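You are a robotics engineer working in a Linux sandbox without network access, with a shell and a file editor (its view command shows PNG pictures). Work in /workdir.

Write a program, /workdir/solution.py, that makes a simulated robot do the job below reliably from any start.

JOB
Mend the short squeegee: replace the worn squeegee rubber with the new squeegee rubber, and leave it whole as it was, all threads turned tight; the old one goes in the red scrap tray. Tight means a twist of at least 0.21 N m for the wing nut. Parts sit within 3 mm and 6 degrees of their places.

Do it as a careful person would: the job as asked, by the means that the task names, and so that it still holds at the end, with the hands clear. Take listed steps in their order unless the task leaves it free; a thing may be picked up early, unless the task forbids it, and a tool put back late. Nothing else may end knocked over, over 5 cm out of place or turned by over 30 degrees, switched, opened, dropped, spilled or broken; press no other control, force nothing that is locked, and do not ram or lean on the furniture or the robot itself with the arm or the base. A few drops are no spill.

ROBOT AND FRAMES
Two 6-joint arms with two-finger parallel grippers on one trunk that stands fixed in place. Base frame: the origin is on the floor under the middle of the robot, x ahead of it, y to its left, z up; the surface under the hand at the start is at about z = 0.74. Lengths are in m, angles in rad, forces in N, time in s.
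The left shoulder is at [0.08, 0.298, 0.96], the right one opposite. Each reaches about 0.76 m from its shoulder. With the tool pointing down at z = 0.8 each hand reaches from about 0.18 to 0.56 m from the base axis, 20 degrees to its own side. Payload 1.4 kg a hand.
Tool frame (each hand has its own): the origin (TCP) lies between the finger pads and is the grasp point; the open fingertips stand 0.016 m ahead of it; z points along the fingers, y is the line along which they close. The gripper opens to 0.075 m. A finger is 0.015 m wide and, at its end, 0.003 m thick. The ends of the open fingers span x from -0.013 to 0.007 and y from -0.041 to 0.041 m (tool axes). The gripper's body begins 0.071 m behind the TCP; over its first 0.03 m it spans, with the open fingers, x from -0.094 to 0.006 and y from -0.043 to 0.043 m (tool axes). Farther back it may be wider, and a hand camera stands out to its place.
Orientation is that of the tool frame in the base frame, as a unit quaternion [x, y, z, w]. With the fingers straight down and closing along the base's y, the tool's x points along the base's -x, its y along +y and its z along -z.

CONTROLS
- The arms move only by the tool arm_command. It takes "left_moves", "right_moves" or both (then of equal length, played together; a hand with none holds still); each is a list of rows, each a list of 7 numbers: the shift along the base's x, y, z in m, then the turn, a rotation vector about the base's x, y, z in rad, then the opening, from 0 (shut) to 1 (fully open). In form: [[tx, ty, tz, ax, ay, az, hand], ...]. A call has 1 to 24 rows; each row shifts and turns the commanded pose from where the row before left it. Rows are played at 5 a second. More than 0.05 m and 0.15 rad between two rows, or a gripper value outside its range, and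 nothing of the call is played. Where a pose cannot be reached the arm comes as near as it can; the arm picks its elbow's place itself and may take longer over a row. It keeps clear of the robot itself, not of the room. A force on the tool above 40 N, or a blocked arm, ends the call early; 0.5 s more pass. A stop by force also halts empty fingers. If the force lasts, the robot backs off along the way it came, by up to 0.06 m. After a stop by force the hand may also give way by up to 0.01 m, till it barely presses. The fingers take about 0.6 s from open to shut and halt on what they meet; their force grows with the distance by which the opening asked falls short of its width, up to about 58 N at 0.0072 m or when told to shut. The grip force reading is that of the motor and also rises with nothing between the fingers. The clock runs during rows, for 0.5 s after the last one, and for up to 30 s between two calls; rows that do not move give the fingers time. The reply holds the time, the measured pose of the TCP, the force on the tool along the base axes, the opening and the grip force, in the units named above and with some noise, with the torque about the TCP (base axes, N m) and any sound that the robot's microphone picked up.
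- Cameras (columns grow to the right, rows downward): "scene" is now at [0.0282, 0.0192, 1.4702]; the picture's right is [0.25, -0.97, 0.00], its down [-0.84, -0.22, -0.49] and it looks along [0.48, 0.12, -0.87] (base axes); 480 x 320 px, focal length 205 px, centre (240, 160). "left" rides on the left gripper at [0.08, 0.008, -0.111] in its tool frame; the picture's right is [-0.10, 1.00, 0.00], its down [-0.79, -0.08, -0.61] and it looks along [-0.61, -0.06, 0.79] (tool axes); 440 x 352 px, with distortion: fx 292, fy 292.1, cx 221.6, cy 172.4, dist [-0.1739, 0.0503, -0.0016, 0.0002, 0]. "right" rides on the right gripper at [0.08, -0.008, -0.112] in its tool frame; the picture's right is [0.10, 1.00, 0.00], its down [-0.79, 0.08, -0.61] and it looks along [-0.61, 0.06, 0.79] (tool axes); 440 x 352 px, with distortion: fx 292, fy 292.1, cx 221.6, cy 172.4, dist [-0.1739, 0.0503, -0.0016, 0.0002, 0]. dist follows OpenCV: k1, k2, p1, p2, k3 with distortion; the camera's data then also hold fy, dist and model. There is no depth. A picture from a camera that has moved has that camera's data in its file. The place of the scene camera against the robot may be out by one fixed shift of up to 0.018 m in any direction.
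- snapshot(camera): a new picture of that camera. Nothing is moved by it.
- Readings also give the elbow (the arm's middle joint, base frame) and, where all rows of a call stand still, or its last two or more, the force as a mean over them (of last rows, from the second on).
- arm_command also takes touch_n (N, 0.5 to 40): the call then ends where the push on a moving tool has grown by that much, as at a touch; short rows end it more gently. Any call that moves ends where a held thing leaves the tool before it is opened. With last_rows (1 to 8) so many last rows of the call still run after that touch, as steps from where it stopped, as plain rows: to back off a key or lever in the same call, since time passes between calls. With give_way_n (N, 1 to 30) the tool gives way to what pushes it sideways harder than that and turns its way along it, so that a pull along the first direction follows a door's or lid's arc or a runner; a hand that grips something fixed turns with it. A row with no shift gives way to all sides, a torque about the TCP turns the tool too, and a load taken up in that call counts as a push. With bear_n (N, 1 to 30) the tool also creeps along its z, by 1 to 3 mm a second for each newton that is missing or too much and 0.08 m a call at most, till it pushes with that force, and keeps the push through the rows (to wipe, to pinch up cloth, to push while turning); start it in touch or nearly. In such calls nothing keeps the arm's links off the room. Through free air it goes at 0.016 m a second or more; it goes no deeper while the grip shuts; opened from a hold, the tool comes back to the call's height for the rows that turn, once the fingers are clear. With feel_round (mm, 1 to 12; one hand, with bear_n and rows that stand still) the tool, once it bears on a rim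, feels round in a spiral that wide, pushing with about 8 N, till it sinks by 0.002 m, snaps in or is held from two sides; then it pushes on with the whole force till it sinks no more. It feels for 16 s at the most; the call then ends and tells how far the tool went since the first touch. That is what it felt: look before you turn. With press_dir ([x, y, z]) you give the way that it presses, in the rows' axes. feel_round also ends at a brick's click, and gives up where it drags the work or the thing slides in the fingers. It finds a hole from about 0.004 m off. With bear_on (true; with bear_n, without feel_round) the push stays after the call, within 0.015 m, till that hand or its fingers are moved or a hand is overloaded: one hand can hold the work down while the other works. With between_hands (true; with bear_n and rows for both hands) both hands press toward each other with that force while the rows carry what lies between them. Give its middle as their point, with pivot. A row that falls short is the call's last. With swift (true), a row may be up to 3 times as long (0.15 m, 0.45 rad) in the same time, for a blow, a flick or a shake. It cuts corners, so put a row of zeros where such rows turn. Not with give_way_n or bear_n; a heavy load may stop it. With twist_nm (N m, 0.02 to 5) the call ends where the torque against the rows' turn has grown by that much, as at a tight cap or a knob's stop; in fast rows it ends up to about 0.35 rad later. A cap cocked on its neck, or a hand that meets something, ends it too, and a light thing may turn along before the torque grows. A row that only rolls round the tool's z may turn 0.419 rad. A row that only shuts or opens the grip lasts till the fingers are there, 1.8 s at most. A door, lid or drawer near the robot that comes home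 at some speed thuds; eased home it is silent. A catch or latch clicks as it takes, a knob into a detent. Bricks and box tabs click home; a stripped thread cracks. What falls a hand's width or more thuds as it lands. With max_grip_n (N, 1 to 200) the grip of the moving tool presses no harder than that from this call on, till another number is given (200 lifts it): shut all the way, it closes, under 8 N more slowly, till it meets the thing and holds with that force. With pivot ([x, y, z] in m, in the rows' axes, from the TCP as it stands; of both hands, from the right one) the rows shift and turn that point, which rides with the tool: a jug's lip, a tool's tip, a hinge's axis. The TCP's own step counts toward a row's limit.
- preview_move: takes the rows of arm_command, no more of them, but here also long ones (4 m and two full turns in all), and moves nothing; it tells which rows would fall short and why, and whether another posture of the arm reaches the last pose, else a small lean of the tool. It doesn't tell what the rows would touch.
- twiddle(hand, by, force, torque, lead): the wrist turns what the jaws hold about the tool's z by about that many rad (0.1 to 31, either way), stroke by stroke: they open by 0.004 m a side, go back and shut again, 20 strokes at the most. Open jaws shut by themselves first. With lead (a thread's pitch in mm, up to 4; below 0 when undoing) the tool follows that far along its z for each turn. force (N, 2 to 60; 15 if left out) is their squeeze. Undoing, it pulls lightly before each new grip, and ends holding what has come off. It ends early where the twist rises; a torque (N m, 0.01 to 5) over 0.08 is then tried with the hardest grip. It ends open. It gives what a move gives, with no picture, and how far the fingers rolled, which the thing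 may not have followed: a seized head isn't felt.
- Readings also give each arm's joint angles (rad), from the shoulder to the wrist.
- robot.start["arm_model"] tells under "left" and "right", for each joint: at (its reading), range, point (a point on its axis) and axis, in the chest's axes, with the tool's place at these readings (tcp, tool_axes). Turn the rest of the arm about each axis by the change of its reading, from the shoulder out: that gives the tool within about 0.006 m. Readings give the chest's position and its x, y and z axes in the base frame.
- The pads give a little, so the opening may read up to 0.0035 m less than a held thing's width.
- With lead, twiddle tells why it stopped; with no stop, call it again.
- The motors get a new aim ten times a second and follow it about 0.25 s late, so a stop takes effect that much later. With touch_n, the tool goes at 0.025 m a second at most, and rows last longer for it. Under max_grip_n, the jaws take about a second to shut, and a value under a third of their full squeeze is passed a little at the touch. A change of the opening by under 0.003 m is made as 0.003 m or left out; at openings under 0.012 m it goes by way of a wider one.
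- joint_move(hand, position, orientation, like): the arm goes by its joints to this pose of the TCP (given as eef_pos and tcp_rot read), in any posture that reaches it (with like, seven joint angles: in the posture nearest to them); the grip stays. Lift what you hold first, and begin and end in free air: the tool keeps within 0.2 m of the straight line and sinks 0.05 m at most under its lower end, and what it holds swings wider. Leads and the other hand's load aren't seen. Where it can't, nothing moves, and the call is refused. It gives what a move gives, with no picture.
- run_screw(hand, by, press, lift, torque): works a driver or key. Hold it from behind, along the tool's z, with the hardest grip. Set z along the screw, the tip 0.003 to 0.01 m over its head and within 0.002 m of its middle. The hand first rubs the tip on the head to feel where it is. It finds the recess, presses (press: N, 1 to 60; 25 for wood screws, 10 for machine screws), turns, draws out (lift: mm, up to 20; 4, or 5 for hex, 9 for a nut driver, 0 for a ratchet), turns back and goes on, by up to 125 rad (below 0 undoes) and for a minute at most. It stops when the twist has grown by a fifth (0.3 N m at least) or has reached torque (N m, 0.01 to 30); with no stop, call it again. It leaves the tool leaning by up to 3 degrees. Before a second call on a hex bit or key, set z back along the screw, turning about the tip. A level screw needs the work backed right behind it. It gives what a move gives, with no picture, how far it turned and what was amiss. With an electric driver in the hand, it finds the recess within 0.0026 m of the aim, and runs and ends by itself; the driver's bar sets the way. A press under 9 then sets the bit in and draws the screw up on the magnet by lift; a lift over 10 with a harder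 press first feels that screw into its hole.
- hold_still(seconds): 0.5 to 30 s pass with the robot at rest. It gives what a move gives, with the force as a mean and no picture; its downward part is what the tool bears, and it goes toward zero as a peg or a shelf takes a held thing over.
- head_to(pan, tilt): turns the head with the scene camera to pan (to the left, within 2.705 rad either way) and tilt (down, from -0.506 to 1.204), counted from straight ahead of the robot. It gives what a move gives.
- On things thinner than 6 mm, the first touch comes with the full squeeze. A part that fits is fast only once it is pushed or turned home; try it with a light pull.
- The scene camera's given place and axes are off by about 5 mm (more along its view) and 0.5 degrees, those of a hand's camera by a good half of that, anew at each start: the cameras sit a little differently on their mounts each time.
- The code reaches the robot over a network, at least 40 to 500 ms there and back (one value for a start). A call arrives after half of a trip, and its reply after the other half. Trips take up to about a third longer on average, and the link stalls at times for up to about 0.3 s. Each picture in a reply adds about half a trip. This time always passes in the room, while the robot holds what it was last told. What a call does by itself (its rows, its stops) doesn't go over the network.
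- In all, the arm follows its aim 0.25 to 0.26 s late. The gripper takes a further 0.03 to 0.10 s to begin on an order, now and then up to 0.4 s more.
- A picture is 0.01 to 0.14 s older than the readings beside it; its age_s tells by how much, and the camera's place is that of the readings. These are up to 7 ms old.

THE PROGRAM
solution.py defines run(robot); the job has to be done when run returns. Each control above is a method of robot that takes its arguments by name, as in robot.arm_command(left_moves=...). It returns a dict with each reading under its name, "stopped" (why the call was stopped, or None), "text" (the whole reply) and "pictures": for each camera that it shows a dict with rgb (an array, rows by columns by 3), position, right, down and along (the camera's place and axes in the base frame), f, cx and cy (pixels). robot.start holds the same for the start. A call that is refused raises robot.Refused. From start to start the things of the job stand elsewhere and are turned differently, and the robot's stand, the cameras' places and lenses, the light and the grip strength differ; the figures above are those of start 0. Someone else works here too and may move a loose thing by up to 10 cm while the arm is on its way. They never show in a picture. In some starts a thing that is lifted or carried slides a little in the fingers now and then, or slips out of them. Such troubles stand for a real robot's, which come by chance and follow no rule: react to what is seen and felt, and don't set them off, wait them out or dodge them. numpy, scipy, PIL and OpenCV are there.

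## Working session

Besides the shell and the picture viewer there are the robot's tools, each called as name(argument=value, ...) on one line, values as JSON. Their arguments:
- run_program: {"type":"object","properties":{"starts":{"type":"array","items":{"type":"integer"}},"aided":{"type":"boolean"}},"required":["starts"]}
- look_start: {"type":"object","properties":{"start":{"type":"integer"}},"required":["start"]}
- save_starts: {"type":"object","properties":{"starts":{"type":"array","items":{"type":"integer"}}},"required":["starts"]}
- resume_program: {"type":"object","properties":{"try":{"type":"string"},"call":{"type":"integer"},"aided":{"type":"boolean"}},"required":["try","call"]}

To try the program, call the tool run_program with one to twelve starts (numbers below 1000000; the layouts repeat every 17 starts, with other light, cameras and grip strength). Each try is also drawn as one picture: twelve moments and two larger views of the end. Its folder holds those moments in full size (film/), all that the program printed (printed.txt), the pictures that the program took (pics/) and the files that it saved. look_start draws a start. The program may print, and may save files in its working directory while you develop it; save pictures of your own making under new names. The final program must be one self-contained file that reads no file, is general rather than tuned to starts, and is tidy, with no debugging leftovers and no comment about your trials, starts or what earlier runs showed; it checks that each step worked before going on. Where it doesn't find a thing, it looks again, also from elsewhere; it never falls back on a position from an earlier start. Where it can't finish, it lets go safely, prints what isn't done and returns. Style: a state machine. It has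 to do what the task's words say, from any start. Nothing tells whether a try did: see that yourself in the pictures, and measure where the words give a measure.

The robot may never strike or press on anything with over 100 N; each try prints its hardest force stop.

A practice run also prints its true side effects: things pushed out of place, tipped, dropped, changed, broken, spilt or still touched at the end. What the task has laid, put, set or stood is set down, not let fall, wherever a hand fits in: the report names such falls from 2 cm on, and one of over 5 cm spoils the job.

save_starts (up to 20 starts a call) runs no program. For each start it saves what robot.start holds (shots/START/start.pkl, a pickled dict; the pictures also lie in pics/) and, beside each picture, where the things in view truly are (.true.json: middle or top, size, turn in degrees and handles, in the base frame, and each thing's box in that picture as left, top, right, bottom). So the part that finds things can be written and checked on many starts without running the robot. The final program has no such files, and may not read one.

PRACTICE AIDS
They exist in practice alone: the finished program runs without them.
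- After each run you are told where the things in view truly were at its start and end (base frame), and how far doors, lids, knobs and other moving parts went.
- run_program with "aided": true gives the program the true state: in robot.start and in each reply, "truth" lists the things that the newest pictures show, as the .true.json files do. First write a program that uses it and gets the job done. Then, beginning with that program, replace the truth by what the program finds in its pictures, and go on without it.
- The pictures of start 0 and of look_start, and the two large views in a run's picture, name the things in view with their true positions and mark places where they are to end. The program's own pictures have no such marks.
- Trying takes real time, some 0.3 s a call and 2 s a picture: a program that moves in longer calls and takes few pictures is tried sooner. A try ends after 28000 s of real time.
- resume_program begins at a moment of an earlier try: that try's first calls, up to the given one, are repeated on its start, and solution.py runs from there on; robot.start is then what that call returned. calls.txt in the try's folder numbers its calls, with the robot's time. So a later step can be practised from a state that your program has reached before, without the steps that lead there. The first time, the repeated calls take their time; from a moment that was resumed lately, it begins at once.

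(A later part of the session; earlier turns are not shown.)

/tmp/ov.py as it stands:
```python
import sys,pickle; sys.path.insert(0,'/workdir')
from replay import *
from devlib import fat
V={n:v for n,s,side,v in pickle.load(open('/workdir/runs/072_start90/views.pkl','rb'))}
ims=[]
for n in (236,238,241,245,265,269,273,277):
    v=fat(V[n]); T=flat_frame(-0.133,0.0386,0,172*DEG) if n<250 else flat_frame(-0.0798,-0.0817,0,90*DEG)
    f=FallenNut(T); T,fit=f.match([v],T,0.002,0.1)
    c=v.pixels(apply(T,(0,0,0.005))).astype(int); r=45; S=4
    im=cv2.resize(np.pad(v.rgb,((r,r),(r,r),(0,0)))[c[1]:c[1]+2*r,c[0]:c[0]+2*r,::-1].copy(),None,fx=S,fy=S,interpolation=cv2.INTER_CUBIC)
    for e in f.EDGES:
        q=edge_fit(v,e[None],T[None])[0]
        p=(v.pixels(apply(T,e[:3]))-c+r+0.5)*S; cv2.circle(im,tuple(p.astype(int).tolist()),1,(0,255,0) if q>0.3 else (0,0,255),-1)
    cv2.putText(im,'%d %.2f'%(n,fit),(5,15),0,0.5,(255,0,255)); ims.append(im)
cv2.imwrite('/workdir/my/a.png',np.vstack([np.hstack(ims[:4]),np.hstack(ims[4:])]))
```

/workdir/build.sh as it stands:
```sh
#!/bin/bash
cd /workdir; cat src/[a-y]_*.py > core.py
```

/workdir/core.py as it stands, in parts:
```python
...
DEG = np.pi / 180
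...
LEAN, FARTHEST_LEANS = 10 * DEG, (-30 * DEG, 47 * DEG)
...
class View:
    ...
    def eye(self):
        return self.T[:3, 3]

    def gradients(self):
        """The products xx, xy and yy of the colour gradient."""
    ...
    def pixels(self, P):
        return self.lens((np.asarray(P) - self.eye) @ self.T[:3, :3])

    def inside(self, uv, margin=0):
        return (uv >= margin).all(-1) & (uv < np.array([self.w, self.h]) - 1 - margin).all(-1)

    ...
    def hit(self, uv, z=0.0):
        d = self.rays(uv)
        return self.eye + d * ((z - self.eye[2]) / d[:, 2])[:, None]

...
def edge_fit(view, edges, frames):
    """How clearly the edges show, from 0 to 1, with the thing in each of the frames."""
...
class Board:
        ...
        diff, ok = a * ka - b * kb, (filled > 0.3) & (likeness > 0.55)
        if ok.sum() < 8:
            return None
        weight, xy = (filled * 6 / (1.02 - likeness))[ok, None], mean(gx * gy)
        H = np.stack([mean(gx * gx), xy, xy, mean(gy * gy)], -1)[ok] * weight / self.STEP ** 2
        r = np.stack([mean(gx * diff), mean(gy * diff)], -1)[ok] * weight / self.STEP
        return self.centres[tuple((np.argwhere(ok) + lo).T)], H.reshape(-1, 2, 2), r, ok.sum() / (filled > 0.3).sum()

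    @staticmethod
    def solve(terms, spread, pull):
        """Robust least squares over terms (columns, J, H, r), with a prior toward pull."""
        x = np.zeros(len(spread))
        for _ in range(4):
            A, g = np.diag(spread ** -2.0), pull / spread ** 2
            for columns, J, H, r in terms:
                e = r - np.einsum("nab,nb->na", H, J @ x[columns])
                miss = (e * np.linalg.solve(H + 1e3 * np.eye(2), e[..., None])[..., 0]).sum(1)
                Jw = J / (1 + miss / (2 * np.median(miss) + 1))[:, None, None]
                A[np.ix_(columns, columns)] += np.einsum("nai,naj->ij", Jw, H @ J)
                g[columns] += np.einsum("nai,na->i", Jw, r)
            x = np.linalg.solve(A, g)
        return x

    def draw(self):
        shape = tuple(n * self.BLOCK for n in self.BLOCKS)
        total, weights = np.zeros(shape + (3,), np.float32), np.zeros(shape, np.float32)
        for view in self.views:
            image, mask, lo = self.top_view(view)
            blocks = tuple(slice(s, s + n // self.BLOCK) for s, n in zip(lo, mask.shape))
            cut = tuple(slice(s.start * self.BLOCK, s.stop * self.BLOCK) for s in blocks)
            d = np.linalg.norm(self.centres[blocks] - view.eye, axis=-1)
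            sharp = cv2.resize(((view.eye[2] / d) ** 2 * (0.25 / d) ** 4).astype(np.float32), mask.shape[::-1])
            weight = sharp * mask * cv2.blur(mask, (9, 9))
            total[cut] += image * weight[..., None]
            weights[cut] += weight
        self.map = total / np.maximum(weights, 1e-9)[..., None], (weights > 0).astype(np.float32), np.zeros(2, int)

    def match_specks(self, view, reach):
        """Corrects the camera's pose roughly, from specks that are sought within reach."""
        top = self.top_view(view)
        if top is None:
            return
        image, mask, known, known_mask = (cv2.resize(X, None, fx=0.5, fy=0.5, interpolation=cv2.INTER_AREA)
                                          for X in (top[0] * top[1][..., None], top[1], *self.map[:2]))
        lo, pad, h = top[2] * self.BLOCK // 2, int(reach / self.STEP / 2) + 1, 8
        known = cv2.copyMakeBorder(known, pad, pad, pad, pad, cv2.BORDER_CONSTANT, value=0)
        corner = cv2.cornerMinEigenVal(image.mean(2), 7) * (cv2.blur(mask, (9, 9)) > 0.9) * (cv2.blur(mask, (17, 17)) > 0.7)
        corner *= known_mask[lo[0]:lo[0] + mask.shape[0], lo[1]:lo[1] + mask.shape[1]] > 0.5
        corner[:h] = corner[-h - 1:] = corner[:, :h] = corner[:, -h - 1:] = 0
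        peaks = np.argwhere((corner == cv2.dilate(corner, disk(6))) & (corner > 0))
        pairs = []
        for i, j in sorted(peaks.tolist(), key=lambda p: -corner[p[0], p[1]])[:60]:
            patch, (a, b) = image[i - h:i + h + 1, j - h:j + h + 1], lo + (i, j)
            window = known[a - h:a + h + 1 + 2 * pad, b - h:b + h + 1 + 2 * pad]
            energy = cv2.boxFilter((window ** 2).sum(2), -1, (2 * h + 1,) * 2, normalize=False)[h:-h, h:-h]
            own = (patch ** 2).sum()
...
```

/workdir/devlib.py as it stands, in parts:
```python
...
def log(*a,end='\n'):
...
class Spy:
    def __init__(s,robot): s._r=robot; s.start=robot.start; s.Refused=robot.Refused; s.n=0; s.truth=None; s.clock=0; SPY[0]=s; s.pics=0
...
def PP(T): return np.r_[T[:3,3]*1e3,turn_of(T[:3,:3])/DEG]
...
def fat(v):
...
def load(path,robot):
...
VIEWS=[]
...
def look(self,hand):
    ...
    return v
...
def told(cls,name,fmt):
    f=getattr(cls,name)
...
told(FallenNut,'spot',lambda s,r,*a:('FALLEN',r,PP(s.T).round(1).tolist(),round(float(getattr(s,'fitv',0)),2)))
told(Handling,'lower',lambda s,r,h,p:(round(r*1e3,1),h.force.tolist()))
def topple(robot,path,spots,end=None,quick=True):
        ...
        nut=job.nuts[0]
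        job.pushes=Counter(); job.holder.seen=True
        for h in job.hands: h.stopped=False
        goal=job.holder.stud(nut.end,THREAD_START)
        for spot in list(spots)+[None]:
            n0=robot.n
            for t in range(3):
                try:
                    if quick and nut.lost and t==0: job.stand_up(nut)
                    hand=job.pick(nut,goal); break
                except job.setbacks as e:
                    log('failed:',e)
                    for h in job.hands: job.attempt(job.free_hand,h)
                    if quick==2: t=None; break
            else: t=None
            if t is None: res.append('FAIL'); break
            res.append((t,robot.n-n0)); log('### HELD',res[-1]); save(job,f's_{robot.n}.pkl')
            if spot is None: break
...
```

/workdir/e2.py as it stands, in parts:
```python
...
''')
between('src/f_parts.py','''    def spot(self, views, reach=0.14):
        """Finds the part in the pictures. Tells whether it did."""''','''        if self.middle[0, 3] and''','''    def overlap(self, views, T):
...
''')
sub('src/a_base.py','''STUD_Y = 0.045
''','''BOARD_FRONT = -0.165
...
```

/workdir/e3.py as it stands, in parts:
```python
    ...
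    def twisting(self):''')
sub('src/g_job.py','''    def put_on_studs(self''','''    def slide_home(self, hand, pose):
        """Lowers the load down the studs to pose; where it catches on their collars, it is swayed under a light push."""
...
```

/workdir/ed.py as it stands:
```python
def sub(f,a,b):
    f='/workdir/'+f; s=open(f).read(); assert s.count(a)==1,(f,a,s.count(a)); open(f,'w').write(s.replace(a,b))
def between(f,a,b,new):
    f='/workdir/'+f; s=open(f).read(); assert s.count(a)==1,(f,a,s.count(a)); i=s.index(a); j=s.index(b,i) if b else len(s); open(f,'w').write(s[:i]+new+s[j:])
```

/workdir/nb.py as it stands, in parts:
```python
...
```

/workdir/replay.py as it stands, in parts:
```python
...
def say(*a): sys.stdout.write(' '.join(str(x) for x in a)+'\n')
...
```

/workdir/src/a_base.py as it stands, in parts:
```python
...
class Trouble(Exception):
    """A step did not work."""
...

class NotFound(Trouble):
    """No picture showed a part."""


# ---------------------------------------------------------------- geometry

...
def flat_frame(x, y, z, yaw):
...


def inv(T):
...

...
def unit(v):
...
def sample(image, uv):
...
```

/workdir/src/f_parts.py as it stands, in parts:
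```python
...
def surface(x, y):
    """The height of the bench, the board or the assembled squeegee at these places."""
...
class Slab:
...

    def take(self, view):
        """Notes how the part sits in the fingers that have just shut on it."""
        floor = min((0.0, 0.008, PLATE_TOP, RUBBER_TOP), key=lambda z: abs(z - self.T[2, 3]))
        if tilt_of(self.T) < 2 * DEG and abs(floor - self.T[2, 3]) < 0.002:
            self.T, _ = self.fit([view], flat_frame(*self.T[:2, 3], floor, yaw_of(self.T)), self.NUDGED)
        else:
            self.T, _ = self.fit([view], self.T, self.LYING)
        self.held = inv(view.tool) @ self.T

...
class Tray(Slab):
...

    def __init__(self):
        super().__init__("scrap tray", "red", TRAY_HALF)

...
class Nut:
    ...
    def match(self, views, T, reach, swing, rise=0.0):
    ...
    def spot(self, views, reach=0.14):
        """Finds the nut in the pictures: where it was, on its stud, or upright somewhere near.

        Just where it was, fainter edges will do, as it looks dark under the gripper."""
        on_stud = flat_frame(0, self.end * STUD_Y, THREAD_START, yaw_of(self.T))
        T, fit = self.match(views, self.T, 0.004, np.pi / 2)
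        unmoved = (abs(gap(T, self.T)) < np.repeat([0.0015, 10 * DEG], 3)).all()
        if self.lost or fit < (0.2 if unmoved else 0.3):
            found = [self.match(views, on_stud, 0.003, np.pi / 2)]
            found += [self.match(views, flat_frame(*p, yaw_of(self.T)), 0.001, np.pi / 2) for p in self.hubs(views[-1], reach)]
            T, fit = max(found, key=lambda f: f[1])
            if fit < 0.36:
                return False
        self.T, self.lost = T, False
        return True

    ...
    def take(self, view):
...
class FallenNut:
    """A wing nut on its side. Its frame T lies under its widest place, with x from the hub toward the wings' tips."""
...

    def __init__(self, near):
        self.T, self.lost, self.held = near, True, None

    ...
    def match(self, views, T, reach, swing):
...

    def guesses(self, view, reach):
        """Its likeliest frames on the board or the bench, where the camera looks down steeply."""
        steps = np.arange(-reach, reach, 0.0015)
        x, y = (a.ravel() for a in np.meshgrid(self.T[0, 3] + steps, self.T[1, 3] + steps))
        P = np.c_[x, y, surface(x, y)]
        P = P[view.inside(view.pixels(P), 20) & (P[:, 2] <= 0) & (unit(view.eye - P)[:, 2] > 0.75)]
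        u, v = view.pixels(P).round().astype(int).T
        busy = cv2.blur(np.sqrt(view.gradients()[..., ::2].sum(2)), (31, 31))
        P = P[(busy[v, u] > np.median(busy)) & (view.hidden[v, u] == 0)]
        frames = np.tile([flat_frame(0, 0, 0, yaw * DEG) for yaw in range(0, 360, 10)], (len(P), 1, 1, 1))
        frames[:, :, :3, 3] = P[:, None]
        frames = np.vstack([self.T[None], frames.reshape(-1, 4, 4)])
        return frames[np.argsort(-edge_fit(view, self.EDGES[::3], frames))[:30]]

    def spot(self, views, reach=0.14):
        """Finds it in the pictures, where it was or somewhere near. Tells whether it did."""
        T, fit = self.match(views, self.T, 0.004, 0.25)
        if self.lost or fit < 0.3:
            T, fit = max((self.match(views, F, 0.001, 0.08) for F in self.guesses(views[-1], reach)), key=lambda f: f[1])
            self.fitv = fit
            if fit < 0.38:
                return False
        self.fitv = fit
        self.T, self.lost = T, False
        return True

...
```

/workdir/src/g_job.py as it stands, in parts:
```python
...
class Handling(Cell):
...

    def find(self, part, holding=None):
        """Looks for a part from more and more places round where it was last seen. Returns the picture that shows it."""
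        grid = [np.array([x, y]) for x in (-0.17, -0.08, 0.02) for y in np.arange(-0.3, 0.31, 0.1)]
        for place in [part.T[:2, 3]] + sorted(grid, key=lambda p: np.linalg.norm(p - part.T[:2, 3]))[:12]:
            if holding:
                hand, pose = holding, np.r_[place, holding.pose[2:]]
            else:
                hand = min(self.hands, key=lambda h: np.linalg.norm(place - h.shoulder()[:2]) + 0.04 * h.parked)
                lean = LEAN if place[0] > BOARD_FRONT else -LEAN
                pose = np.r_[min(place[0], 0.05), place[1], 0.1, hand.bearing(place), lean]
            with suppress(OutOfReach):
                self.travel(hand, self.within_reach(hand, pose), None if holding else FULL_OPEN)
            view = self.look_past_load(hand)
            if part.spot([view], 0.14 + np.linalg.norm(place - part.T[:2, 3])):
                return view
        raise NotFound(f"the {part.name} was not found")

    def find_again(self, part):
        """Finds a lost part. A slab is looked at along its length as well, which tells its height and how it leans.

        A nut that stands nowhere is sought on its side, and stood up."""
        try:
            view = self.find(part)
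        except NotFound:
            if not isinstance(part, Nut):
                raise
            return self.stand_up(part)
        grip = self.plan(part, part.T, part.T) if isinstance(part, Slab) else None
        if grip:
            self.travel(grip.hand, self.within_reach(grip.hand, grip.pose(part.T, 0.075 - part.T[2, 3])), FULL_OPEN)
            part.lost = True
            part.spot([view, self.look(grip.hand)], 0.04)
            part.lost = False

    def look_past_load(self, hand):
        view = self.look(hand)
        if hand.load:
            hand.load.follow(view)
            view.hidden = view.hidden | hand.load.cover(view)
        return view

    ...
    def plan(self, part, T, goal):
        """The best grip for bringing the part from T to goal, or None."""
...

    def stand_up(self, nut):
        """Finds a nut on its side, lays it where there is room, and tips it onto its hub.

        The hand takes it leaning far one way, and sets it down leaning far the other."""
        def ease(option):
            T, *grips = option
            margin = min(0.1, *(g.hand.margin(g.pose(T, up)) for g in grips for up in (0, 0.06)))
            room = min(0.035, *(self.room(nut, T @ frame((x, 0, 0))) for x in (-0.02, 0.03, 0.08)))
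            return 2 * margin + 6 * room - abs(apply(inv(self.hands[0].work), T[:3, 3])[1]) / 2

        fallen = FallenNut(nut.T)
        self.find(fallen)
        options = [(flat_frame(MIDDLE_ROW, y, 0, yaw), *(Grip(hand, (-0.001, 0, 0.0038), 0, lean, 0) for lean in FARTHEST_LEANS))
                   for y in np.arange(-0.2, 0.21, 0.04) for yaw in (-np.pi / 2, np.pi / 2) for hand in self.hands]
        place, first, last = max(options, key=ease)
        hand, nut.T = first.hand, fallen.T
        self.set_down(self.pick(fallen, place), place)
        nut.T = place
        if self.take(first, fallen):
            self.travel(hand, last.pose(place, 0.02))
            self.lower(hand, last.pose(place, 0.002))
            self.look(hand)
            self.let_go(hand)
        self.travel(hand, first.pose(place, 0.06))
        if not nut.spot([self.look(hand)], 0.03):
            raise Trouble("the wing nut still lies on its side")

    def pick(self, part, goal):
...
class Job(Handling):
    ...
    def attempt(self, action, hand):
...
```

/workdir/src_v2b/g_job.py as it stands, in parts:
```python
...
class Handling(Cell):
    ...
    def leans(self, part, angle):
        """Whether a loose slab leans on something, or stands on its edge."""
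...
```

```bash
cd /workdir; python nb.py 073_start19 222 999 l | grep -v "spot (1, True" | cut -c1-130
```

```text
[228] l  -110.8 31.3 51.9 m 1.4 0.9 0.6 F 0.4 -0.7 -3.3 w 0.0247 [292, 159, 755], -155, 114
[228] ### DROPPED at (-0.113, 0, 47) [('wing nut', [292, 159, 755], -155, 114)]
[231] l  -110.8 33.7 100.0 m -0.2 -2.1 -0.0 F -0.4 1.1 -1.8 w 0.075 [292, 159, 755], -155, 114
[231]    spot ('FALLEN', True, [-114.4, 50.6, 115.4], 0.48)
[235] r  -114.8 50.3 38.5 m -0.5 2.1 -1.4 F 0.3 0.1 1.5 w 0.043 [292, 159, 755], -155, 114
[235]    spot ('FALLEN', True, [-114.5, 50.0, 114.5], 0.33)
[237] r  -115.8 50.0 19.5 m 0.5 1.8 2.5 F 0.3 -0.2 1.5 w 0.043 [292, 159, 755], -155, 114
[237]    spot ('FALLEN', False, [-114.5, 50.0, 114.5], 0.28)
[239] r  -114.3 54.1 5.9 m -1.0 -2.3 -2.9 F 0.0 -0.3 2.2 w 0.043 [292, 159, 755], -155, 114
[239]    spot ('FALLEN', False, [-114.5, 50.0, 114.5], 0.27)
[241] r  -115.3 52.0 2.4 m 0.0 -0.3 0.6 F 3.8 6.7 4.8 w 0.043 [292, 159, 755], -155, 114
[241]    spot ('FALLEN', False, [-114.5, 50.0, 114.5], 0.23)
[243] r  -114.7 54.2 2.5 m -0.6 -2.5 0.5 F -2.9 -5.7 1.7 w 0.0307 [292, 161, 755], -155, 114
[253] r  -79.6 1.5 33.1 m 3.6 -1.4 -5.6 F -0.6 -1.1 1.8 w 0.0307 [323, 112, 785], 91, 115
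[258]    lower (np.float64(1.3), [-3.98, -4.88, 4.64])
[261] r  -75.9 -1.3 9.1 m 0.7 0.9 5.3 F 1.9 2.8 -1.7 w 0.0417 [327, 110, 755], 90, 114
[261]    spot ('FALLEN', True, [-77.5, -0.5, -0.1], 0.32)
[266] l  -76.0 -0.9 40.3 m 0.6 0.4 -3.3 F -0.3 0.1 2.0 w 0.043 [327, 110, 755], 90, 114
[266]    spot ('FALLEN', True, [-77.2, -0.3, 0.1], 0.42)
[268] l  -76.3 -1.2 22.0 m 1.2 0.9 0.0 F -0.6 0.4 2.2 w 0.043 [327, 110, 755], 90, 114
[268]    spot ('FALLEN', True, [-77.3, -0.3, 1.1], 0.4)
[270] l  -75.9 -0.8 3.0 m 0.5 0.5 -0.0 F -0.7 -0.1 2.7 w 0.043 [327, 110, 755], 90, 114
[270]    spot ('FALLEN', False, [-77.3, -0.3, 1.1], 0.25)
[272] l  -75.8 -0.8 3.0 m 0.5 0.5 -0.0 F -3.7 1.7 1.9 w 0.0307 [327, 109, 755], 90, 114
[282] l  -111.2 -42.6 30.4 m 1.2 1.1 -2.4 F -0.6 0.7 2.1 w 0.0307 [295, 71, 782], -1, 115
[287]    lower (np.float64(1.3), [-0.07, -0.56, 8.65])
[290] l  -112.4 -41.3 12.6 m 1.7 0.3 2.2 F 1.9 -1.7 -2.1 w 0.0417 [295, 72, 755], -1, 114
[290]    spot ('FALLEN', True, [-111.2, -40.2, -90.0], 0.38)
[294] l  -112.2 -43.3 39.4 m 1.0 4.1 -1.6 F -1.0 1.1 2.1 w 0.0417 [295, 72, 755], -1, 114
[294]    spot ('FALLEN', True, [-111.2, -40.6, -0.0, -0.0, -92.7], 0.35)
[296] l  -111.0 -40.3 22.7 m -0.1 0.7 0.1 F -0.6 1.2 2.4 w 0.0417 [295, 72, 755], -1, 114
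[296]    spot ('FALLEN', True, [-111.1, -40.7, -0.0, -0.0, -92.0], 0.37)
[298] l  -111.6 -38.4 5.3 m 0.5 -1.2 -1.5 F -1.6 2.0 3.5 w 0.0417 [295, 72, 755], -1, 114
[298]    spot ('FALLEN', True, [-111.1, -40.7, -88.9], 0.32)
[300] l  -109.4 -39.0 5.5 m -1.7 -0.8 -1.7 F -3.5 4.6 3.3 w 0.0417 [295, 72, 755], -1, 114
[300]    spot ('FALLEN', False, [-111.1, -40.7, -88.9], 0.26)
[302] l  -109.7 -38.1 5.5 m -1.4 -1.6 -1.7 F -0.1 -1.3 4.6 w 0.0417 [295, 72, 755], -1, 114
[302]    spot ('FALLEN', False, [-111.1, -40.7, -88.9], 0.27)
[304] l  -109.8 -37.7 5.4 m -1.2 -2.0 -1.6 F 0.5 -2.3 3.4 w 0.0309 [296, 72, 755], 0, 114
[318]    lower (np.float64(5.3), [-1.2, 3.47, 9.83])
[319] l  -110.8 -38.3 10.7 m 0.8 -0.7 -4.9 F -1.2 3.5 9.8 w 0.0309 [295, 73, 760], 0, 37
[325] l  -110.1 -45.2 63.7 m 0.1 6.2 0.1 F -2.3 3.0 1.0 w 0.0419 [295, 80, 758], 0, 0
[328] l  -113.0 -32.0 43.1 m 2.6 1.2 -3.1 F -1.4 0.1 2.8 w 0.0299 [295, 80, 758], 0, 0
[330] l  -110.3 -31.1 25.0 m -0.3 0.5 0.0 F -0.2 -0.3 1.6 w 0.0299 [295, 80, 758], 0, 0
[332] l  -110.5 -30.8 4.0 m -0.1 0.2 -1.0 F -0.5 0.2 2.5 w 0.0299 [295, 80, 758], 0, 0
[334] l  -110.5 -30.6 3.8 m -0.2 0.1 -0.8 F 0.6 0.3 3.8 w 0.0117 [295, 80, 758], 0, 0
[341] ### HELD (0, 113)
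[344] l  -100.6 150.0 32.8 m 0.5 0.0 -4.0 F 0.0 -1.2 1.5 w 0.0117 [305, 259, 787], -8, 0
[344]    follow (1, np.True_)
[349]    lower (np.float64(1.3), [0.7, -0.64, 9.8])
[352] l  -101.9 151.5 15.3 m 1.3 -0.5 0.4 F 2.5 -0.6 -3.3 w 0.0227 [305, 260, 758], -8, 0
[356] l  -101.1 151.1 43.6 m 0.6 0.3 -3.6 F -0.7 -1.1 3.1 w 0.0296 [305, 260, 758], -8, 0
[358] l  -101.2 151.0 25.6 m 0.4 0.1 -0.6 F -0.2 0.2 2.5 w 0.0296 [305, 260, 758], -8, 0
[360] l  -100.7 150.9 3.0 m -0.1 0.1 0.0 F -0.5 0.7 2.4 w 0.0296 [305, 260, 758], -8, 0
[362] l  -100.8 150.9 3.0 m -0.0 0.1 0.0 F -0.5 0.3 2.2 w 0.0117 [305, 260, 759], -8, 0
[370] l  -100.2 147.5 50.4 m 0.2 2.5 -0.4 F 0.6 0.1 -1.8 w 0.0247 [305, 252, 758], -45, 0
[370] ### DROPPED at (-0.1, 0.15, 180, 41) [('wing nut', [305, 252, 758], -45, 0), ('wing nut', [405, 65, 781], -90, 0)]
[373] l  -101.6 153.2 100.8 m 1.0 -2.3 -0.8 F 0.4 0.5 -2.4 w 0.0747 [305, 252, 758], -45, 0
[373]    spot ('FALLEN', False, [-100.6, 150.9, -0.0, 171.5], 0.22)
[375] l  -83.8 199.2 101.5 m 3.8 0.8 -1.5 F -3.6 0.1 -0.9 w 0.0747 [305, 252, 758], -45, 0
[375]    spot ('FALLEN', False, [-100.6, 150.9, -0.0, 171.5], 0.22)
[377] l  -80.7 99.3 101.9 m 0.7 0.7 -1.9 F -3.8 0.9 -0.5 w 0.0747 [305, 252, 758], -45, 0
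[377]    spot ('FALLEN', False, [-100.6, 150.9, -0.0, 171.5], 0.24)
[379] l  -167.2 200.3 101.0 m -2.8 -0.3 -1.0 F 1.1 0.0 0.9 w 0.0747 [305, 252, 758], -45, 0
[379]    spot ('FALLEN', False, [-100.6, 150.9, -0.0, 171.5], 0.22)
[381] l  -168.4 99.3 100.8 m -1.6 0.7 -0.8 F -3.3 2.0 -0.4 w 0.0747 [305, 252, 758], -45, 0
[381]    spot ('FALLEN', False, [-100.6, 150.9, -0.0, 171.5], 0.23)
[383] l  16.9 199.6 102.7 m 3.1 0.4 -2.7 F -3.3 -0.5 0.2 w 0.0747 [305, 252, 758], -45, 0
[383]    spot ('FALLEN', False, [-100.6, 150.9, -0.0, 171.5], 0.28)
[385] l  19.3 99.1 102.9 m 0.7 0.9 -2.9 F -5.1 1.6 0.1 w 0.0747 [305, 252, 758], -45, 0
[385]    spot ('FALLEN', False, [-100.6, 150.9, -0.0, 171.5], 0.31)
[387] l  -84.4 299.5 101.4 m 4.4 0.5 -1.4 F 4.4 0.7 0.4 w 0.0747 [305, 252, 758], -45, 0
[387]    spot ('FALLEN', False, [-100.6, 150.9, -0.0, 171.5], 0.3)
[389] l  -80.8 -0.4 101.8 m 0.8 0.4 -1.8 F -4.5 2.6 -0.3 w 0.0747 [305, 252, 758], -45, 0
[389]    spot ('FALLEN', False, [-100.6, 150.9, -0.0, 171.5], 0.26)
[391] l  -167.7 300.9 102.0 m -2.3 -0.9 -2.0 F -4.1 -2.1 0.2 w 0.0747 [305, 252, 758], -45, 0
[391]    spot ('FALLEN', False, [-100.6, 150.9, -0.0, 171.5], 0.25)
[393] l  -170.6 -4.6 100.2 m 0.6 4.6 -0.2 F -2.4 2.9 -0.2 w 0.0747 [305, 252, 758], -45, 0
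[393]    spot ('FALLEN', False, [-100.6, 150.9, -0.0, 171.5], 0.21)
[395] l  18.0 300.4 103.4 m 2.0 -0.4 -3.4 F -5.5 -0.8 -0.2 w 0.0747 [305, 252, 758], -45, 0
[395]    spot ('FALLEN', False, [-100.6, 150.9, -0.0, 171.5], 0.26)
[397] l  19.3 -1.9 103.2 m 0.7 1.9 -3.2 F -7.1 3.2 -0.2 w 0.0747 [305, 252, 758], -45, 0
[397]    spot ('FALLEN', False, [-100.6, 150.9, -0.0, 171.5], 0.22)
[397] failed: the wing nut was not found
```

```bash
cd /workdir; python - <<'E'
from ed import *
sub('src/f_parts.py','if fit < 0.38:\n                return False\n        self.fitv','if fit < 0.36:\n                return False\n        self.fitv')
sub('src/f_parts.py','''        if self.lost or fit < 0.3:
            T, fit = max((self.match(views, F, 0.001, 0.08)''','''        if self.lost or fit < 0.22:
            T, fit = max((self.match(views, F, 0.001, 0.08)''')
sub('src/g_job.py','(-0.001, 0, 0.0038)','(-0.001, 0, 0.0045)')
E
./build.sh; cat >> devlib.py <<'E'
def threshold(robot,path,leans):
    robot=Spy(robot); res=[]
    try:
        job=load(path,robot); nut=job.nuts[0]
        for L in leans:
            core.FARTHEST_LEANS=(-30*DEG,L*DEG); log('### LEAN',L)
            try: job.stand_up(nut); res.append((L,'up')); break
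            except job.setbacks as e:
                log('failed:',e); res.append((L,str(e)))
                for h in job.hands: job.attempt(job.free_hand,h)
        print(res)
    except Exception: log(traceback.format_exc()); print('EXC',res)
    pickle.dump(VIEWS,open('views.pkl','wb'))
E
cat > solution.py <<'E'
import sys; sys.path.insert(0,'/workdir')
from devlib import *
def run(robot): threshold(robot,'/workdir/runs/073_start19/s_228.pkl',[32,36,39,42,45,47])
E
```

```text
(no output)
```

resume_program(try="073_start19", call=228, aided=true)

```text
start 19: the program ran to its end; ended at 734 s after 254 calls; force stops 0; side effects: none; picture: runs/074_start19/film.png
truly, at the start (base frame, m): new squeegee rubber middle [0.419, 0.345, 0.761], turned -90.0 degrees; clamp bar middle [0.405, 0.11, 0.768], turned -90.0 degrees; wing nut middle [0.405, 0.155, 0.781], turned -90.0 degrees; wing nut middle [0.405, 0.065, 0.781], turned -90.0 degrees; worn squeegee rubber middle [0.393, 0.11, 0.759], turned -90.0 degrees; red scrap tray top [0.425, -0.13, 0.753], turned -90.0 degrees; squeegee work board middle [0.375, 0.11, 0.748], turned -90.0 degrees; squeegee holder middle [0.429, 0.11, 0.767], turned -90.0 degrees; red scrap tray middle [0.425, -0.13, 0.761], turned -90.0 degrees; squeegee leaflet middle [0.668, 0.117, 0.873], turned -92.0 degrees
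truly, at the end (base frame, m): new squeegee rubber middle [0.419, 0.345, 0.761], turned -90.0 degrees; clamp bar middle [0.405, 0.11, 0.768], turned -90.0 degrees; wing nut middle [0.294, 0.064, 0.755], turned 1.0 degrees; wing nut middle [0.405, 0.065, 0.781], turned -90.0 degrees; worn squeegee rubber middle [0.394, 0.11, 0.759], turned -90.0 degrees; red scrap tray top [0.425, -0.13, 0.753], turned -90.0 degrees; red scrap tray middle [0.425, -0.13, 0.761], turned -90.0 degrees; squeegee holder middle [0.429, 0.11, 0.767], turned -90.0 degrees; squeegee work board middle [0.375, 0.11, 0.748], turned -90.0 degrees; squeegee leaflet middle [0.668, 0.117, 0.873], turned -92.0 degrees; printed yellow t-shirt middle [0.441, 0.72, 0.775], its own corners (two of the hem, then the upper outer ends) [[0.521, 0.716, 0.742], [0.446, 0.697, 0.741], [0.424, 0.818, 0.741], [0.501, 0.647, 0.743]], the middle of its top edge [0.349, 0.773, 0.742], 17% lying open
[(32, 'the wing nut still lies on its side'), (36, 'the wing nut was not found'), (39, 'the wing nut was not found'), (42, 'the wing nut was not found'), (45, 'the wing nut was not found'), (47, 'the wing nut was not found')]
```

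```bash
cd /workdir; python nb.py 074_start19 310 362 l | grep -v "spot (1, True" | cut -c1-130
```

```text
[310] l  -110.6 -37.9 5.4 m -0.0 -0.6 -0.9 F -2.5 3.1 3.9 w 0.0417 [296, 72, 755], -1, 114
[310]    spot ('FALLEN', True, [-110.2, -39.5, -89.2], 0.31)
[312] l  -110.3 -37.6 5.5 m -0.3 -0.9 -1.0 F -3.6 4.2 4.3 w 0.0309 [296, 73, 755], -1, 115
[326]    lower (np.float64(4.4), [-2.34, 2.5, 8.32])
[327] l  -111.4 -37.8 10.2 m 1.4 -1.2 -3.7 F -2.3 2.5 8.3 w 0.0309 [294, 73, 760], 0, 54
[333] l  -110.0 -44.8 64.2 m -0.0 5.8 0.3 F -3.8 5.7 0.6 w 0.0419 [294, 64, 755], 1, 114
[333]    spot (1, False, [-110.0, -40.0, -90.0])
[333] failed: the wing nut still lies on its side
[333] ### LEAN 36
[335] l  -111.6 -36.6 99.1 m 1.6 -3.4 0.9 F 3.6 -4.5 -0.4 w 0.0749 [294, 64, 755], 1, 114
[335]    spot ('FALLEN', False, [-110.0, -40.0, -90.0], 0.23)
[337] l  -80.8 2.0 100.1 m 0.8 -2.0 -0.1 F 4.1 -3.3 -0.6 w 0.0749 [294, 64, 755], 1, 114
[337]    spot ('FALLEN', False, [-110.0, -40.0, -90.0], 0.3)
[339] l  -79.3 -100.0 101.3 m -0.7 0.0 -1.3 F -3.8 4.7 -1.9 w 0.0749 [294, 64, 755], 1, 114
[339]    spot ('FALLEN', False, [-110.0, -40.0, -90.0], 0.21)
[341] l  -168.5 -1.4 98.7 m -1.5 1.4 1.3 F 1.1 -0.3 -1.0 w 0.0749 [294, 64, 755], 1, 114
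[341]    spot ('FALLEN', False, [-110.0, -40.0, -90.0], 0.23)
[343] l  -167.6 -103.1 100.7 m -2.4 3.1 -0.7 F -3.8 5.2 -0.1 w 0.0749 [294, 64, 755], 1, 114
[343]    spot ('FALLEN', False, [-110.0, -40.0, -90.0], 0.31)
[345] l  17.8 1.6 102.7 m 2.2 -1.6 -2.7 F -1.1 1.4 1.9 w 0.0749 [294, 64, 755], 1, 114
[345]    spot ('FALLEN', False, [-110.0, -40.0, -90.0], 0.23)
[347] l  -84.5 100.3 100.7 m 4.5 -0.3 -0.7 F 4.0 -1.7 0.2 w 0.0749 [294, 64, 755], 1, 114
[347]    spot ('FALLEN', False, [-110.0, -40.0, -90.0], 0.31)
[349] l  20.5 -102.9 101.5 m -0.5 2.9 -1.5 F -7.3 5.3 0.3 w 0.0749 [294, 64, 755], 1, 114
[349]    spot ('FALLEN', False, [-110.0, -40.0, -90.0], 0.19)
[351] l  -170.1 99.1 100.3 m 0.1 0.9 -0.3 F 3.3 -2.6 -1.3 w 0.0749 [294, 64, 755], 1, 114
[351]    spot ('FALLEN', False, [-110.0, -40.0, -90.0], 0.23)
[354] r  -83.5 -201.4 100.7 m 3.5 1.4 -0.7 F -3.9 -2.8 0.0 w 0.0747 [294, 64, 755], 1, 114
[354]    spot ('FALLEN', False, [-110.0, -40.0, -90.0], 0.24)
[356] r  -168.8 -197.5 99.2 m -1.2 -2.5 0.8 F -1.6 -1.7 0.2 w 0.0747 [294, 64, 755], 1, 114
[356]    spot ('FALLEN', False, [-110.0, -40.0, -90.0], 0.27)
[359] l  17.2 101.3 102.7 m 2.8 -1.3 -2.7 F -3.4 0.7 0.9 w 0.0749 [294, 64, 755], 1, 114
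[359]    spot ('FALLEN', False, [-110.0, -40.0, -90.0], 0.3)
[362] r  19.5 -199.5 102.1 m 0.5 -0.5 -2.1 F -7.2 -4.1 -0.7 w 0.0747 [294, 64, 755], 1, 114
[362]    spot ('FALLEN', False, [-110.0, -40.0, -90.0], 0.27)
[362] failed: the wing nut was not found
[362] ### LEAN 39
```

```bash
cd /workdir; sed -e "s/072_start90/074_start19/; s/(236,238,241,245,265,269,273,277)/(310,333,335,337,339,341,343,354)/; s/T=flat_frame(-0.133.*/T=flat_frame(-0.112,-0.049 if n>320 else -0.0395,0,-89*DEG)/; s/T,0.002,0.1/T,0.004,0.1/" /tmp/ov.py > /tmp/ov2.py; cd /tmp; python ov2.py
```

```text
Traceback (most recent call last):
  File "/tmp/ov2.py", line 10, in <module>
    im=cv2.resize(np.pad(v.rgb,((r,r),(r,r),(0,0)))[c[1]:c[1]+2*r,c[0]:c[0]+2*r,::-1].copy(),None,fx=S,fy=S,interpolation=cv2.INTER_CUBIC)
cv2.error: OpenCV(4.12.0) /io/opencv/modules/imgproc/src/resize.cpp:4208: error: (-215:Assertion failed) !ssize.empty() in function 'resize'
```

View /workdir/my/a.png

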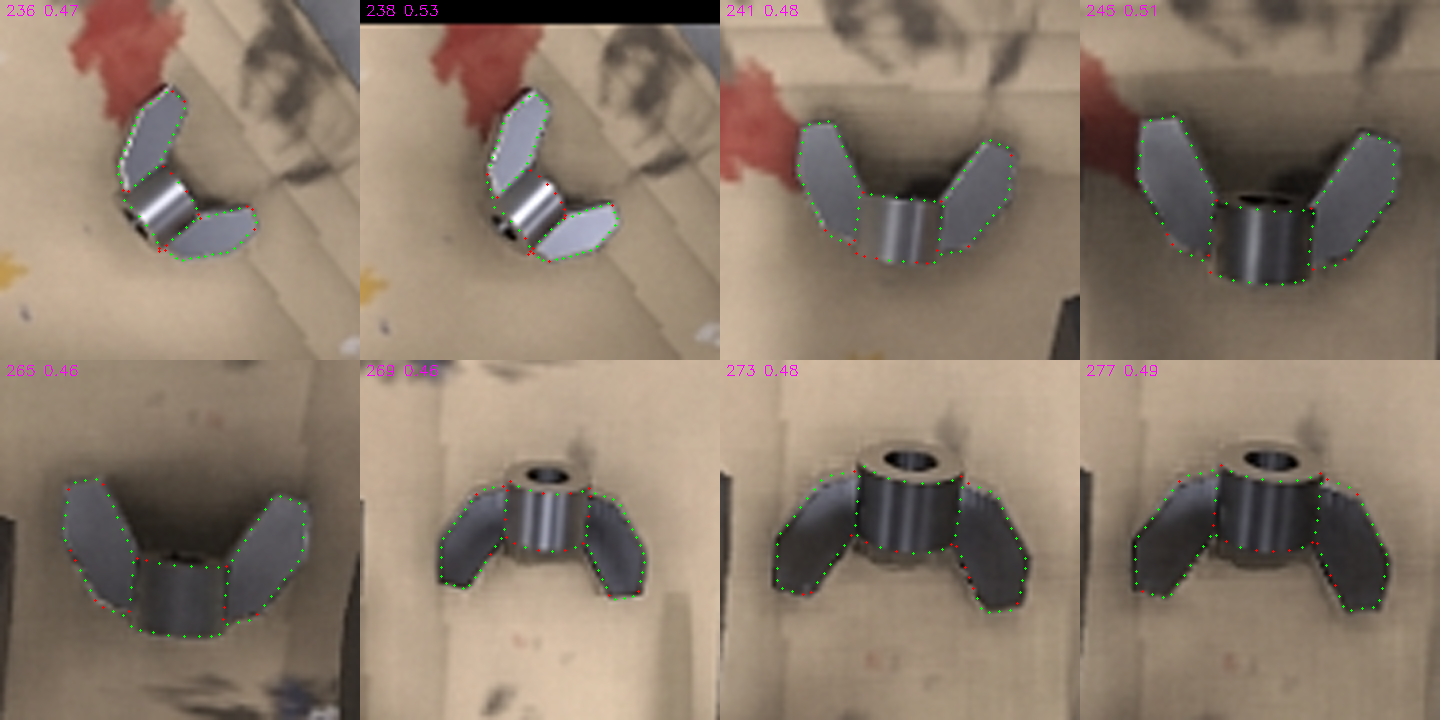

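```bash
cd /tmp; sed -i 's/.astype(int); r=45/.astype(int).clip(0,[439,351]); r=45/' ov2.py; python ov2.py
```

```text
(no output)
```

View /workdir/my/a.png

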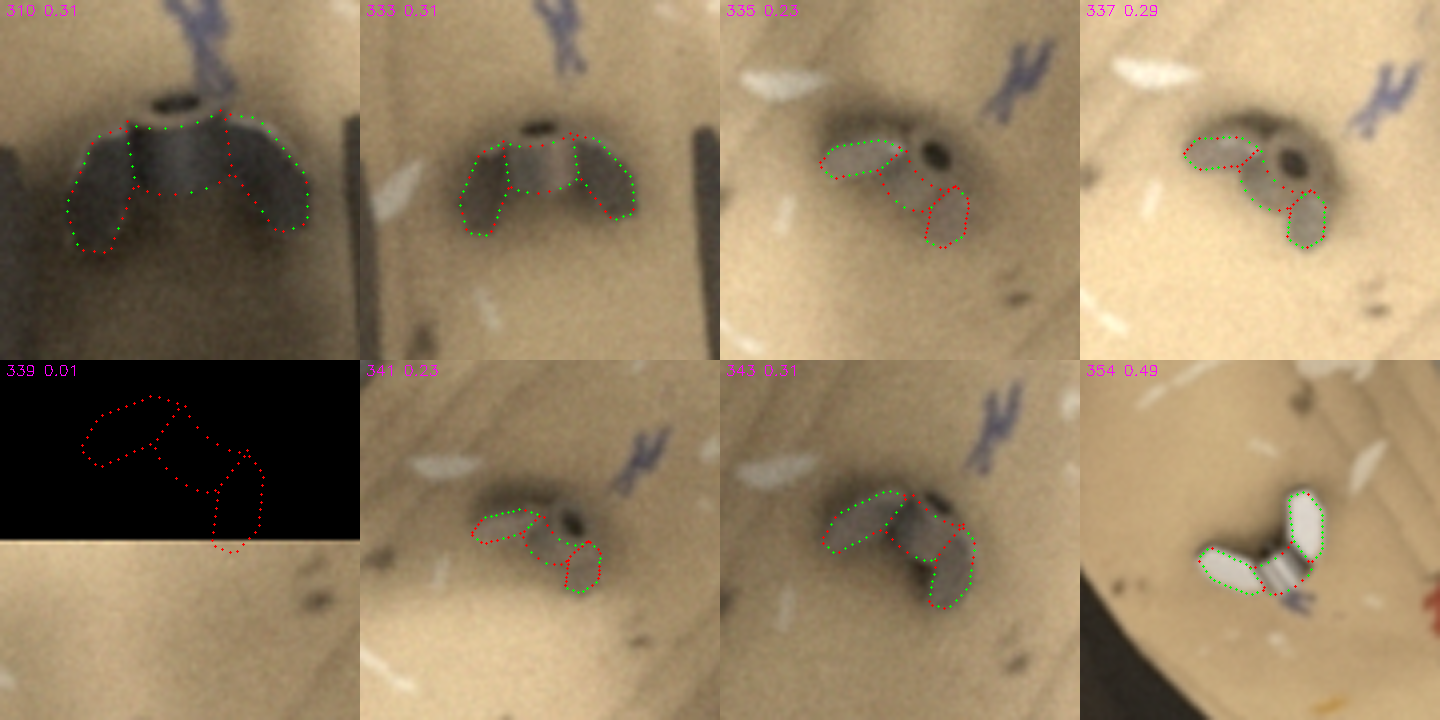

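```bash
cd /workdir; python - <<'E'
from ed import *
between('src/f_parts.py','''    def guesses(self, view, reach):''','''    def take(self, view):
        self.held = inv(view.tool) @ self.T
        self.held[1, 3] = 0

    def follow''','''    @staticmethod
    def in_sight(view, P):
        uv = view.pixels(P)
        return view.inside(uv, 20) & (unit(view.eye - P)[:, 2] > 0.65) & (sample(view.hidden, uv[None])[0] == 0)

    def guesses(self, view):
        """Its likeliest frames on the board or the bench."""
        P = view.hit(np.stack(np.meshgrid(np.arange(0, view.w, 2), np.arange(0, view.h * 3 // 4, 2)), -1))
        P += (P - view.eye) * -np.minimum(surface(*P.T[:2]), 0)[:, None] / view.eye[2]
        busy = cv2.blur(np.sqrt(view.gradients()[..., ::2].sum(2)), (31, 31))
        P = P[self.in_sight(view, P) & (surface(*P.T[:2]) <= 0) & (sample(busy, view.pixels(P)[None])[0] > np.median(busy))]
        frames = np.tile([flat_frame(0, 0, 0, yaw * DEG) for yaw in range(0, 360, 10)], (len(P), 1, 1, 1))
        frames[:, :, :3, 3] = P[:, None]
        frames = frames.reshape(-1, 4, 4)
        fit = edge_fit(view, self.EDGES[::3], frames)
        for _ in range(5):
            T = frames[np.argmax(fit)]
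            fit[np.linalg.norm(frames[:, :2, 3] - T[:2, 3], axis=1) < 0.006] = -1
            yield T

    def seek(self, views):
        """Finds the place where it shows best in all the pictures together. Tells whether it shows there."""
        found = [(self.T, 0.0)]
        for T in (T for view in views for T in self.guesses(view)):
            seeing = [view for view in views if self.in_sight(view, T[None, :3, 3])[0]]
            T, fit = self.match(seeing, T, 0.001, 0.08)
            found.append((T, fit * len(seeing) / (len(seeing) + 1)))
        self.T, fit = max(found, key=lambda f: f[1])
        self.fitv, self.found = fit, found
        return fit > 0.17

    def spot(self, views, reach=0.0):
        """Finds it again close to where it was. Tells whether it did."""
        T, fit = self.match(views, self.T, 0.004, 0.25)
        self.fitv = fit
        if fit > 0.2:
            self.T, self.lost = T, False
        return fit > 0.2

''')
sub('src/f_parts.py','''    def __init__(self, near):
        self.T, self.lost, self.held = near, True, None''','''    def __init__(self):
        self.T, self.lost, self.held = np.eye(4), False, None''')
sub('src/a_base.py','''

class NotFound(Trouble):
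    """No picture showed a part."""
''','')
between('src/g_job.py','''    def find(self, part, holding=None):''','''        grid = [np.array''','''    def search(self, part, holding=None):
        """Looks from more and more places round where a part was last seen. Yields each picture, and how far it reaches."""
''')
between('src/g_job.py','''            view = self.look_past_load(hand)
            if part.spot([view], 0.14 +''','''        grip = self.plan(part, part.T, part.T) if isinstance(part, Slab) else None''','''            yield self.look_past_load(hand), 0.14 + np.linalg.norm(place - part.T[:2, 3])

    def find(self, part, holding=None):
        """Finds a part, and returns the picture that shows it. A nut that lies on its side is stood up."""
        views, fallen = [], FallenNut()
        for view, reach in self.search(part, holding):
            if part.spot([view], reach):
                return view
            views.append(view)
        if isinstance(part, Nut) and fallen.seek([view for view in views if view.sure]):
            return self.stand_up(part, fallen)
        raise Trouble(f"the {part.name} was not found")

    def find_again(self, part):
        """Finds a lost part. A slab is looked at along its length as well, which tells its height and how it leans."""
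        view = self.find(part)
''')
sub('src/g_job.py','''    def stand_up(self, nut):
        """Finds a nut on its side, lays it where there is room, and tips it onto its hub.
''','''    def stand_up(self, nut, fallen):
        """Lays a fallen nut where there is room, and tips it onto its hub. Returns the picture that shows it standing.
''')
sub('src/g_job.py','''        fallen = FallenNut(nut.T)
        self.find(fallen)
''','')
sub('src/g_job.py','''        if not nut.spot([self.look(hand)], 0.03):
            raise Trouble("the wing nut still lies on its side")
''','''        view = self.look(hand)
        if not nut.spot([view], 0.03):
            raise Trouble("the wing nut still lies on its side")
        return view
''')
E
./build.sh; cat > /tmp/pos.py <<'E'
import sys,pickle,time; sys.path.insert(0,'/workdir')
from replay import *
from devlib import fat
for run,a,b in [('074_start19',335,362),('074_start19',363,392),('073_start19',373,397),('071_start90',232,251),('071_start19',229,254),('072_start90',236,238)]:
    V=[fat(v) for n,s,side,v in pickle.load(open(f'/workdir/runs/{run}/views.pkl','rb')) if a<=n<=b and v.sure]
    t=time.time(); f=FallenNut(); r=f.seek(V); out=[]
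    for T,fit in sorted(f.found,key=lambda x:-x[1]):
        if all(np.linalg.norm(T[:2,3]*1e3-o[0][:2])>8 for o in out): out.append((PP(T)[[0,1,5]].round().tolist(),round(float(fit),2)))
    say(run,len(V),r,out[:4],round(time.time()-t))
E
cd /tmp; python pos.py
```

```text
074_start19 13 True [([-112.0, -48.0, -88.0], 0.27), ([85.0, -249.0, -45.0], 0.16), ([74.0, 225.0, -18.0], 0.15), ([54.0, 219.0, -44.0], 0.15)] 4
074_start19 13 True [([-111.0, -47.0, -88.0], 0.27), ([86.0, -249.0, -46.0], 0.16), ([69.0, -291.0, -63.0], 0.15), ([75.0, 222.0, -20.0], 0.14)] 4
073_start19 13 False [([-2.0, 167.0, 41.0], 0.16), ([55.0, 219.0, -47.0], 0.15), ([-2.0, 199.0, -45.0], 0.15), ([47.0, -143.0, -136.0], 0.15)] 4
071_start90 10 True [([53.0, 250.0, 33.0], 0.17), ([-18.0, -207.0, 45.0], 0.16), ([192.0, -49.0, -31.0], 0.16), ([193.0, -65.0, -38.0], 0.15)] 3
071_start19 13 True [([54.0, 218.0, -41.0], 0.17), ([74.0, 225.0, -22.0], 0.16), ([81.0, 231.0, 92.0], 0.15), ([3.0, 159.0, 38.0], 0.15)] 4
072_start90 2 True [([-133.0, 39.0, 173.0], 0.33), ([3.0, 85.0, -25.0], 0.17), ([-110.0, 140.0, 61.0], 0.15), ([31.0, 82.0, 68.0], 0.14)] 0
```

```bash
cd /workdir; python - <<'E'
from ed import *
sub('src/f_parts.py','return fit > 0.17','return fit > 0.18')
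sub('devlib.py',"                    if quick and nut.lost and t==0: job.stand_up(nut)\n","")
sub('devlib.py',"try: job.stand_up(nut); res","try: job.find(nut); res")
sub('devlib.py',"told(Handling,'lower'","told(FallenNut,'seek',lambda s,r,*a:('FALLEN',r,PP(s.T).round(1).tolist(),round(float(getattr(s,'fitv',0)),2)))\ntold(Handling,'lower'")
E
./build.sh; sed -i 's/\[32,36,39,42,45,47\]/[38,41,44,47]/' solution.py
```

```text
(no output)
```

resume_program(try="073_start19", call=228, aided=true)

```text
start 19: the program ran to its end; ended at 745 s after 268 calls; force stops 0; side effects: none; picture: runs/075_start19/film.png
truly, at the start (base frame, m): new squeegee rubber middle [0.419, 0.345, 0.761], turned -90.0 degrees; clamp bar middle [0.405, 0.11, 0.768], turned -90.0 degrees; wing nut middle [0.405, 0.155, 0.781], turned -90.0 degrees; wing nut middle [0.405, 0.065, 0.781], turned -90.0 degrees; worn squeegee rubber middle [0.393, 0.11, 0.759], turned -90.0 degrees; red scrap tray top [0.425, -0.13, 0.753], turned -90.0 degrees; squeegee work board middle [0.375, 0.11, 0.748], turned -90.0 degrees; squeegee holder middle [0.429, 0.11, 0.767], turned -90.0 degrees; red scrap tray middle [0.425, -0.13, 0.761], turned -90.0 degrees; squeegee leaflet middle [0.668, 0.117, 0.873], turned -92.0 degrees
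truly, at the end (base frame, m): new squeegee rubber middle [0.419, 0.345, 0.761], turned -90.0 degrees; clamp bar middle [0.405, 0.11, 0.768], turned -90.0 degrees; wing nut middle [0.306, 0.054, 0.755], turned 43.0 degrees; wing nut middle [0.405, 0.065, 0.781], turned -90.0 degrees; worn squeegee rubber middle [0.394, 0.11, 0.759], turned -90.0 degrees; red scrap tray top [0.425, -0.13, 0.753], turned -90.0 degrees; squeegee work board middle [0.375, 0.11, 0.748], turned -90.0 degrees; squeegee holder middle [0.429, 0.11, 0.767], turned -90.0 degrees; red scrap tray middle [0.425, -0.13, 0.761], turned -90.0 degrees; squeegee leaflet middle [0.668, 0.117, 0.873], turned -92.0 degrees
[(38, 'the wing nut still lies on its side'), (41, 'the wing nut still lies on its side'), (44, 'the wing nut slipped out of the fingers'), (47, 'up')]
```

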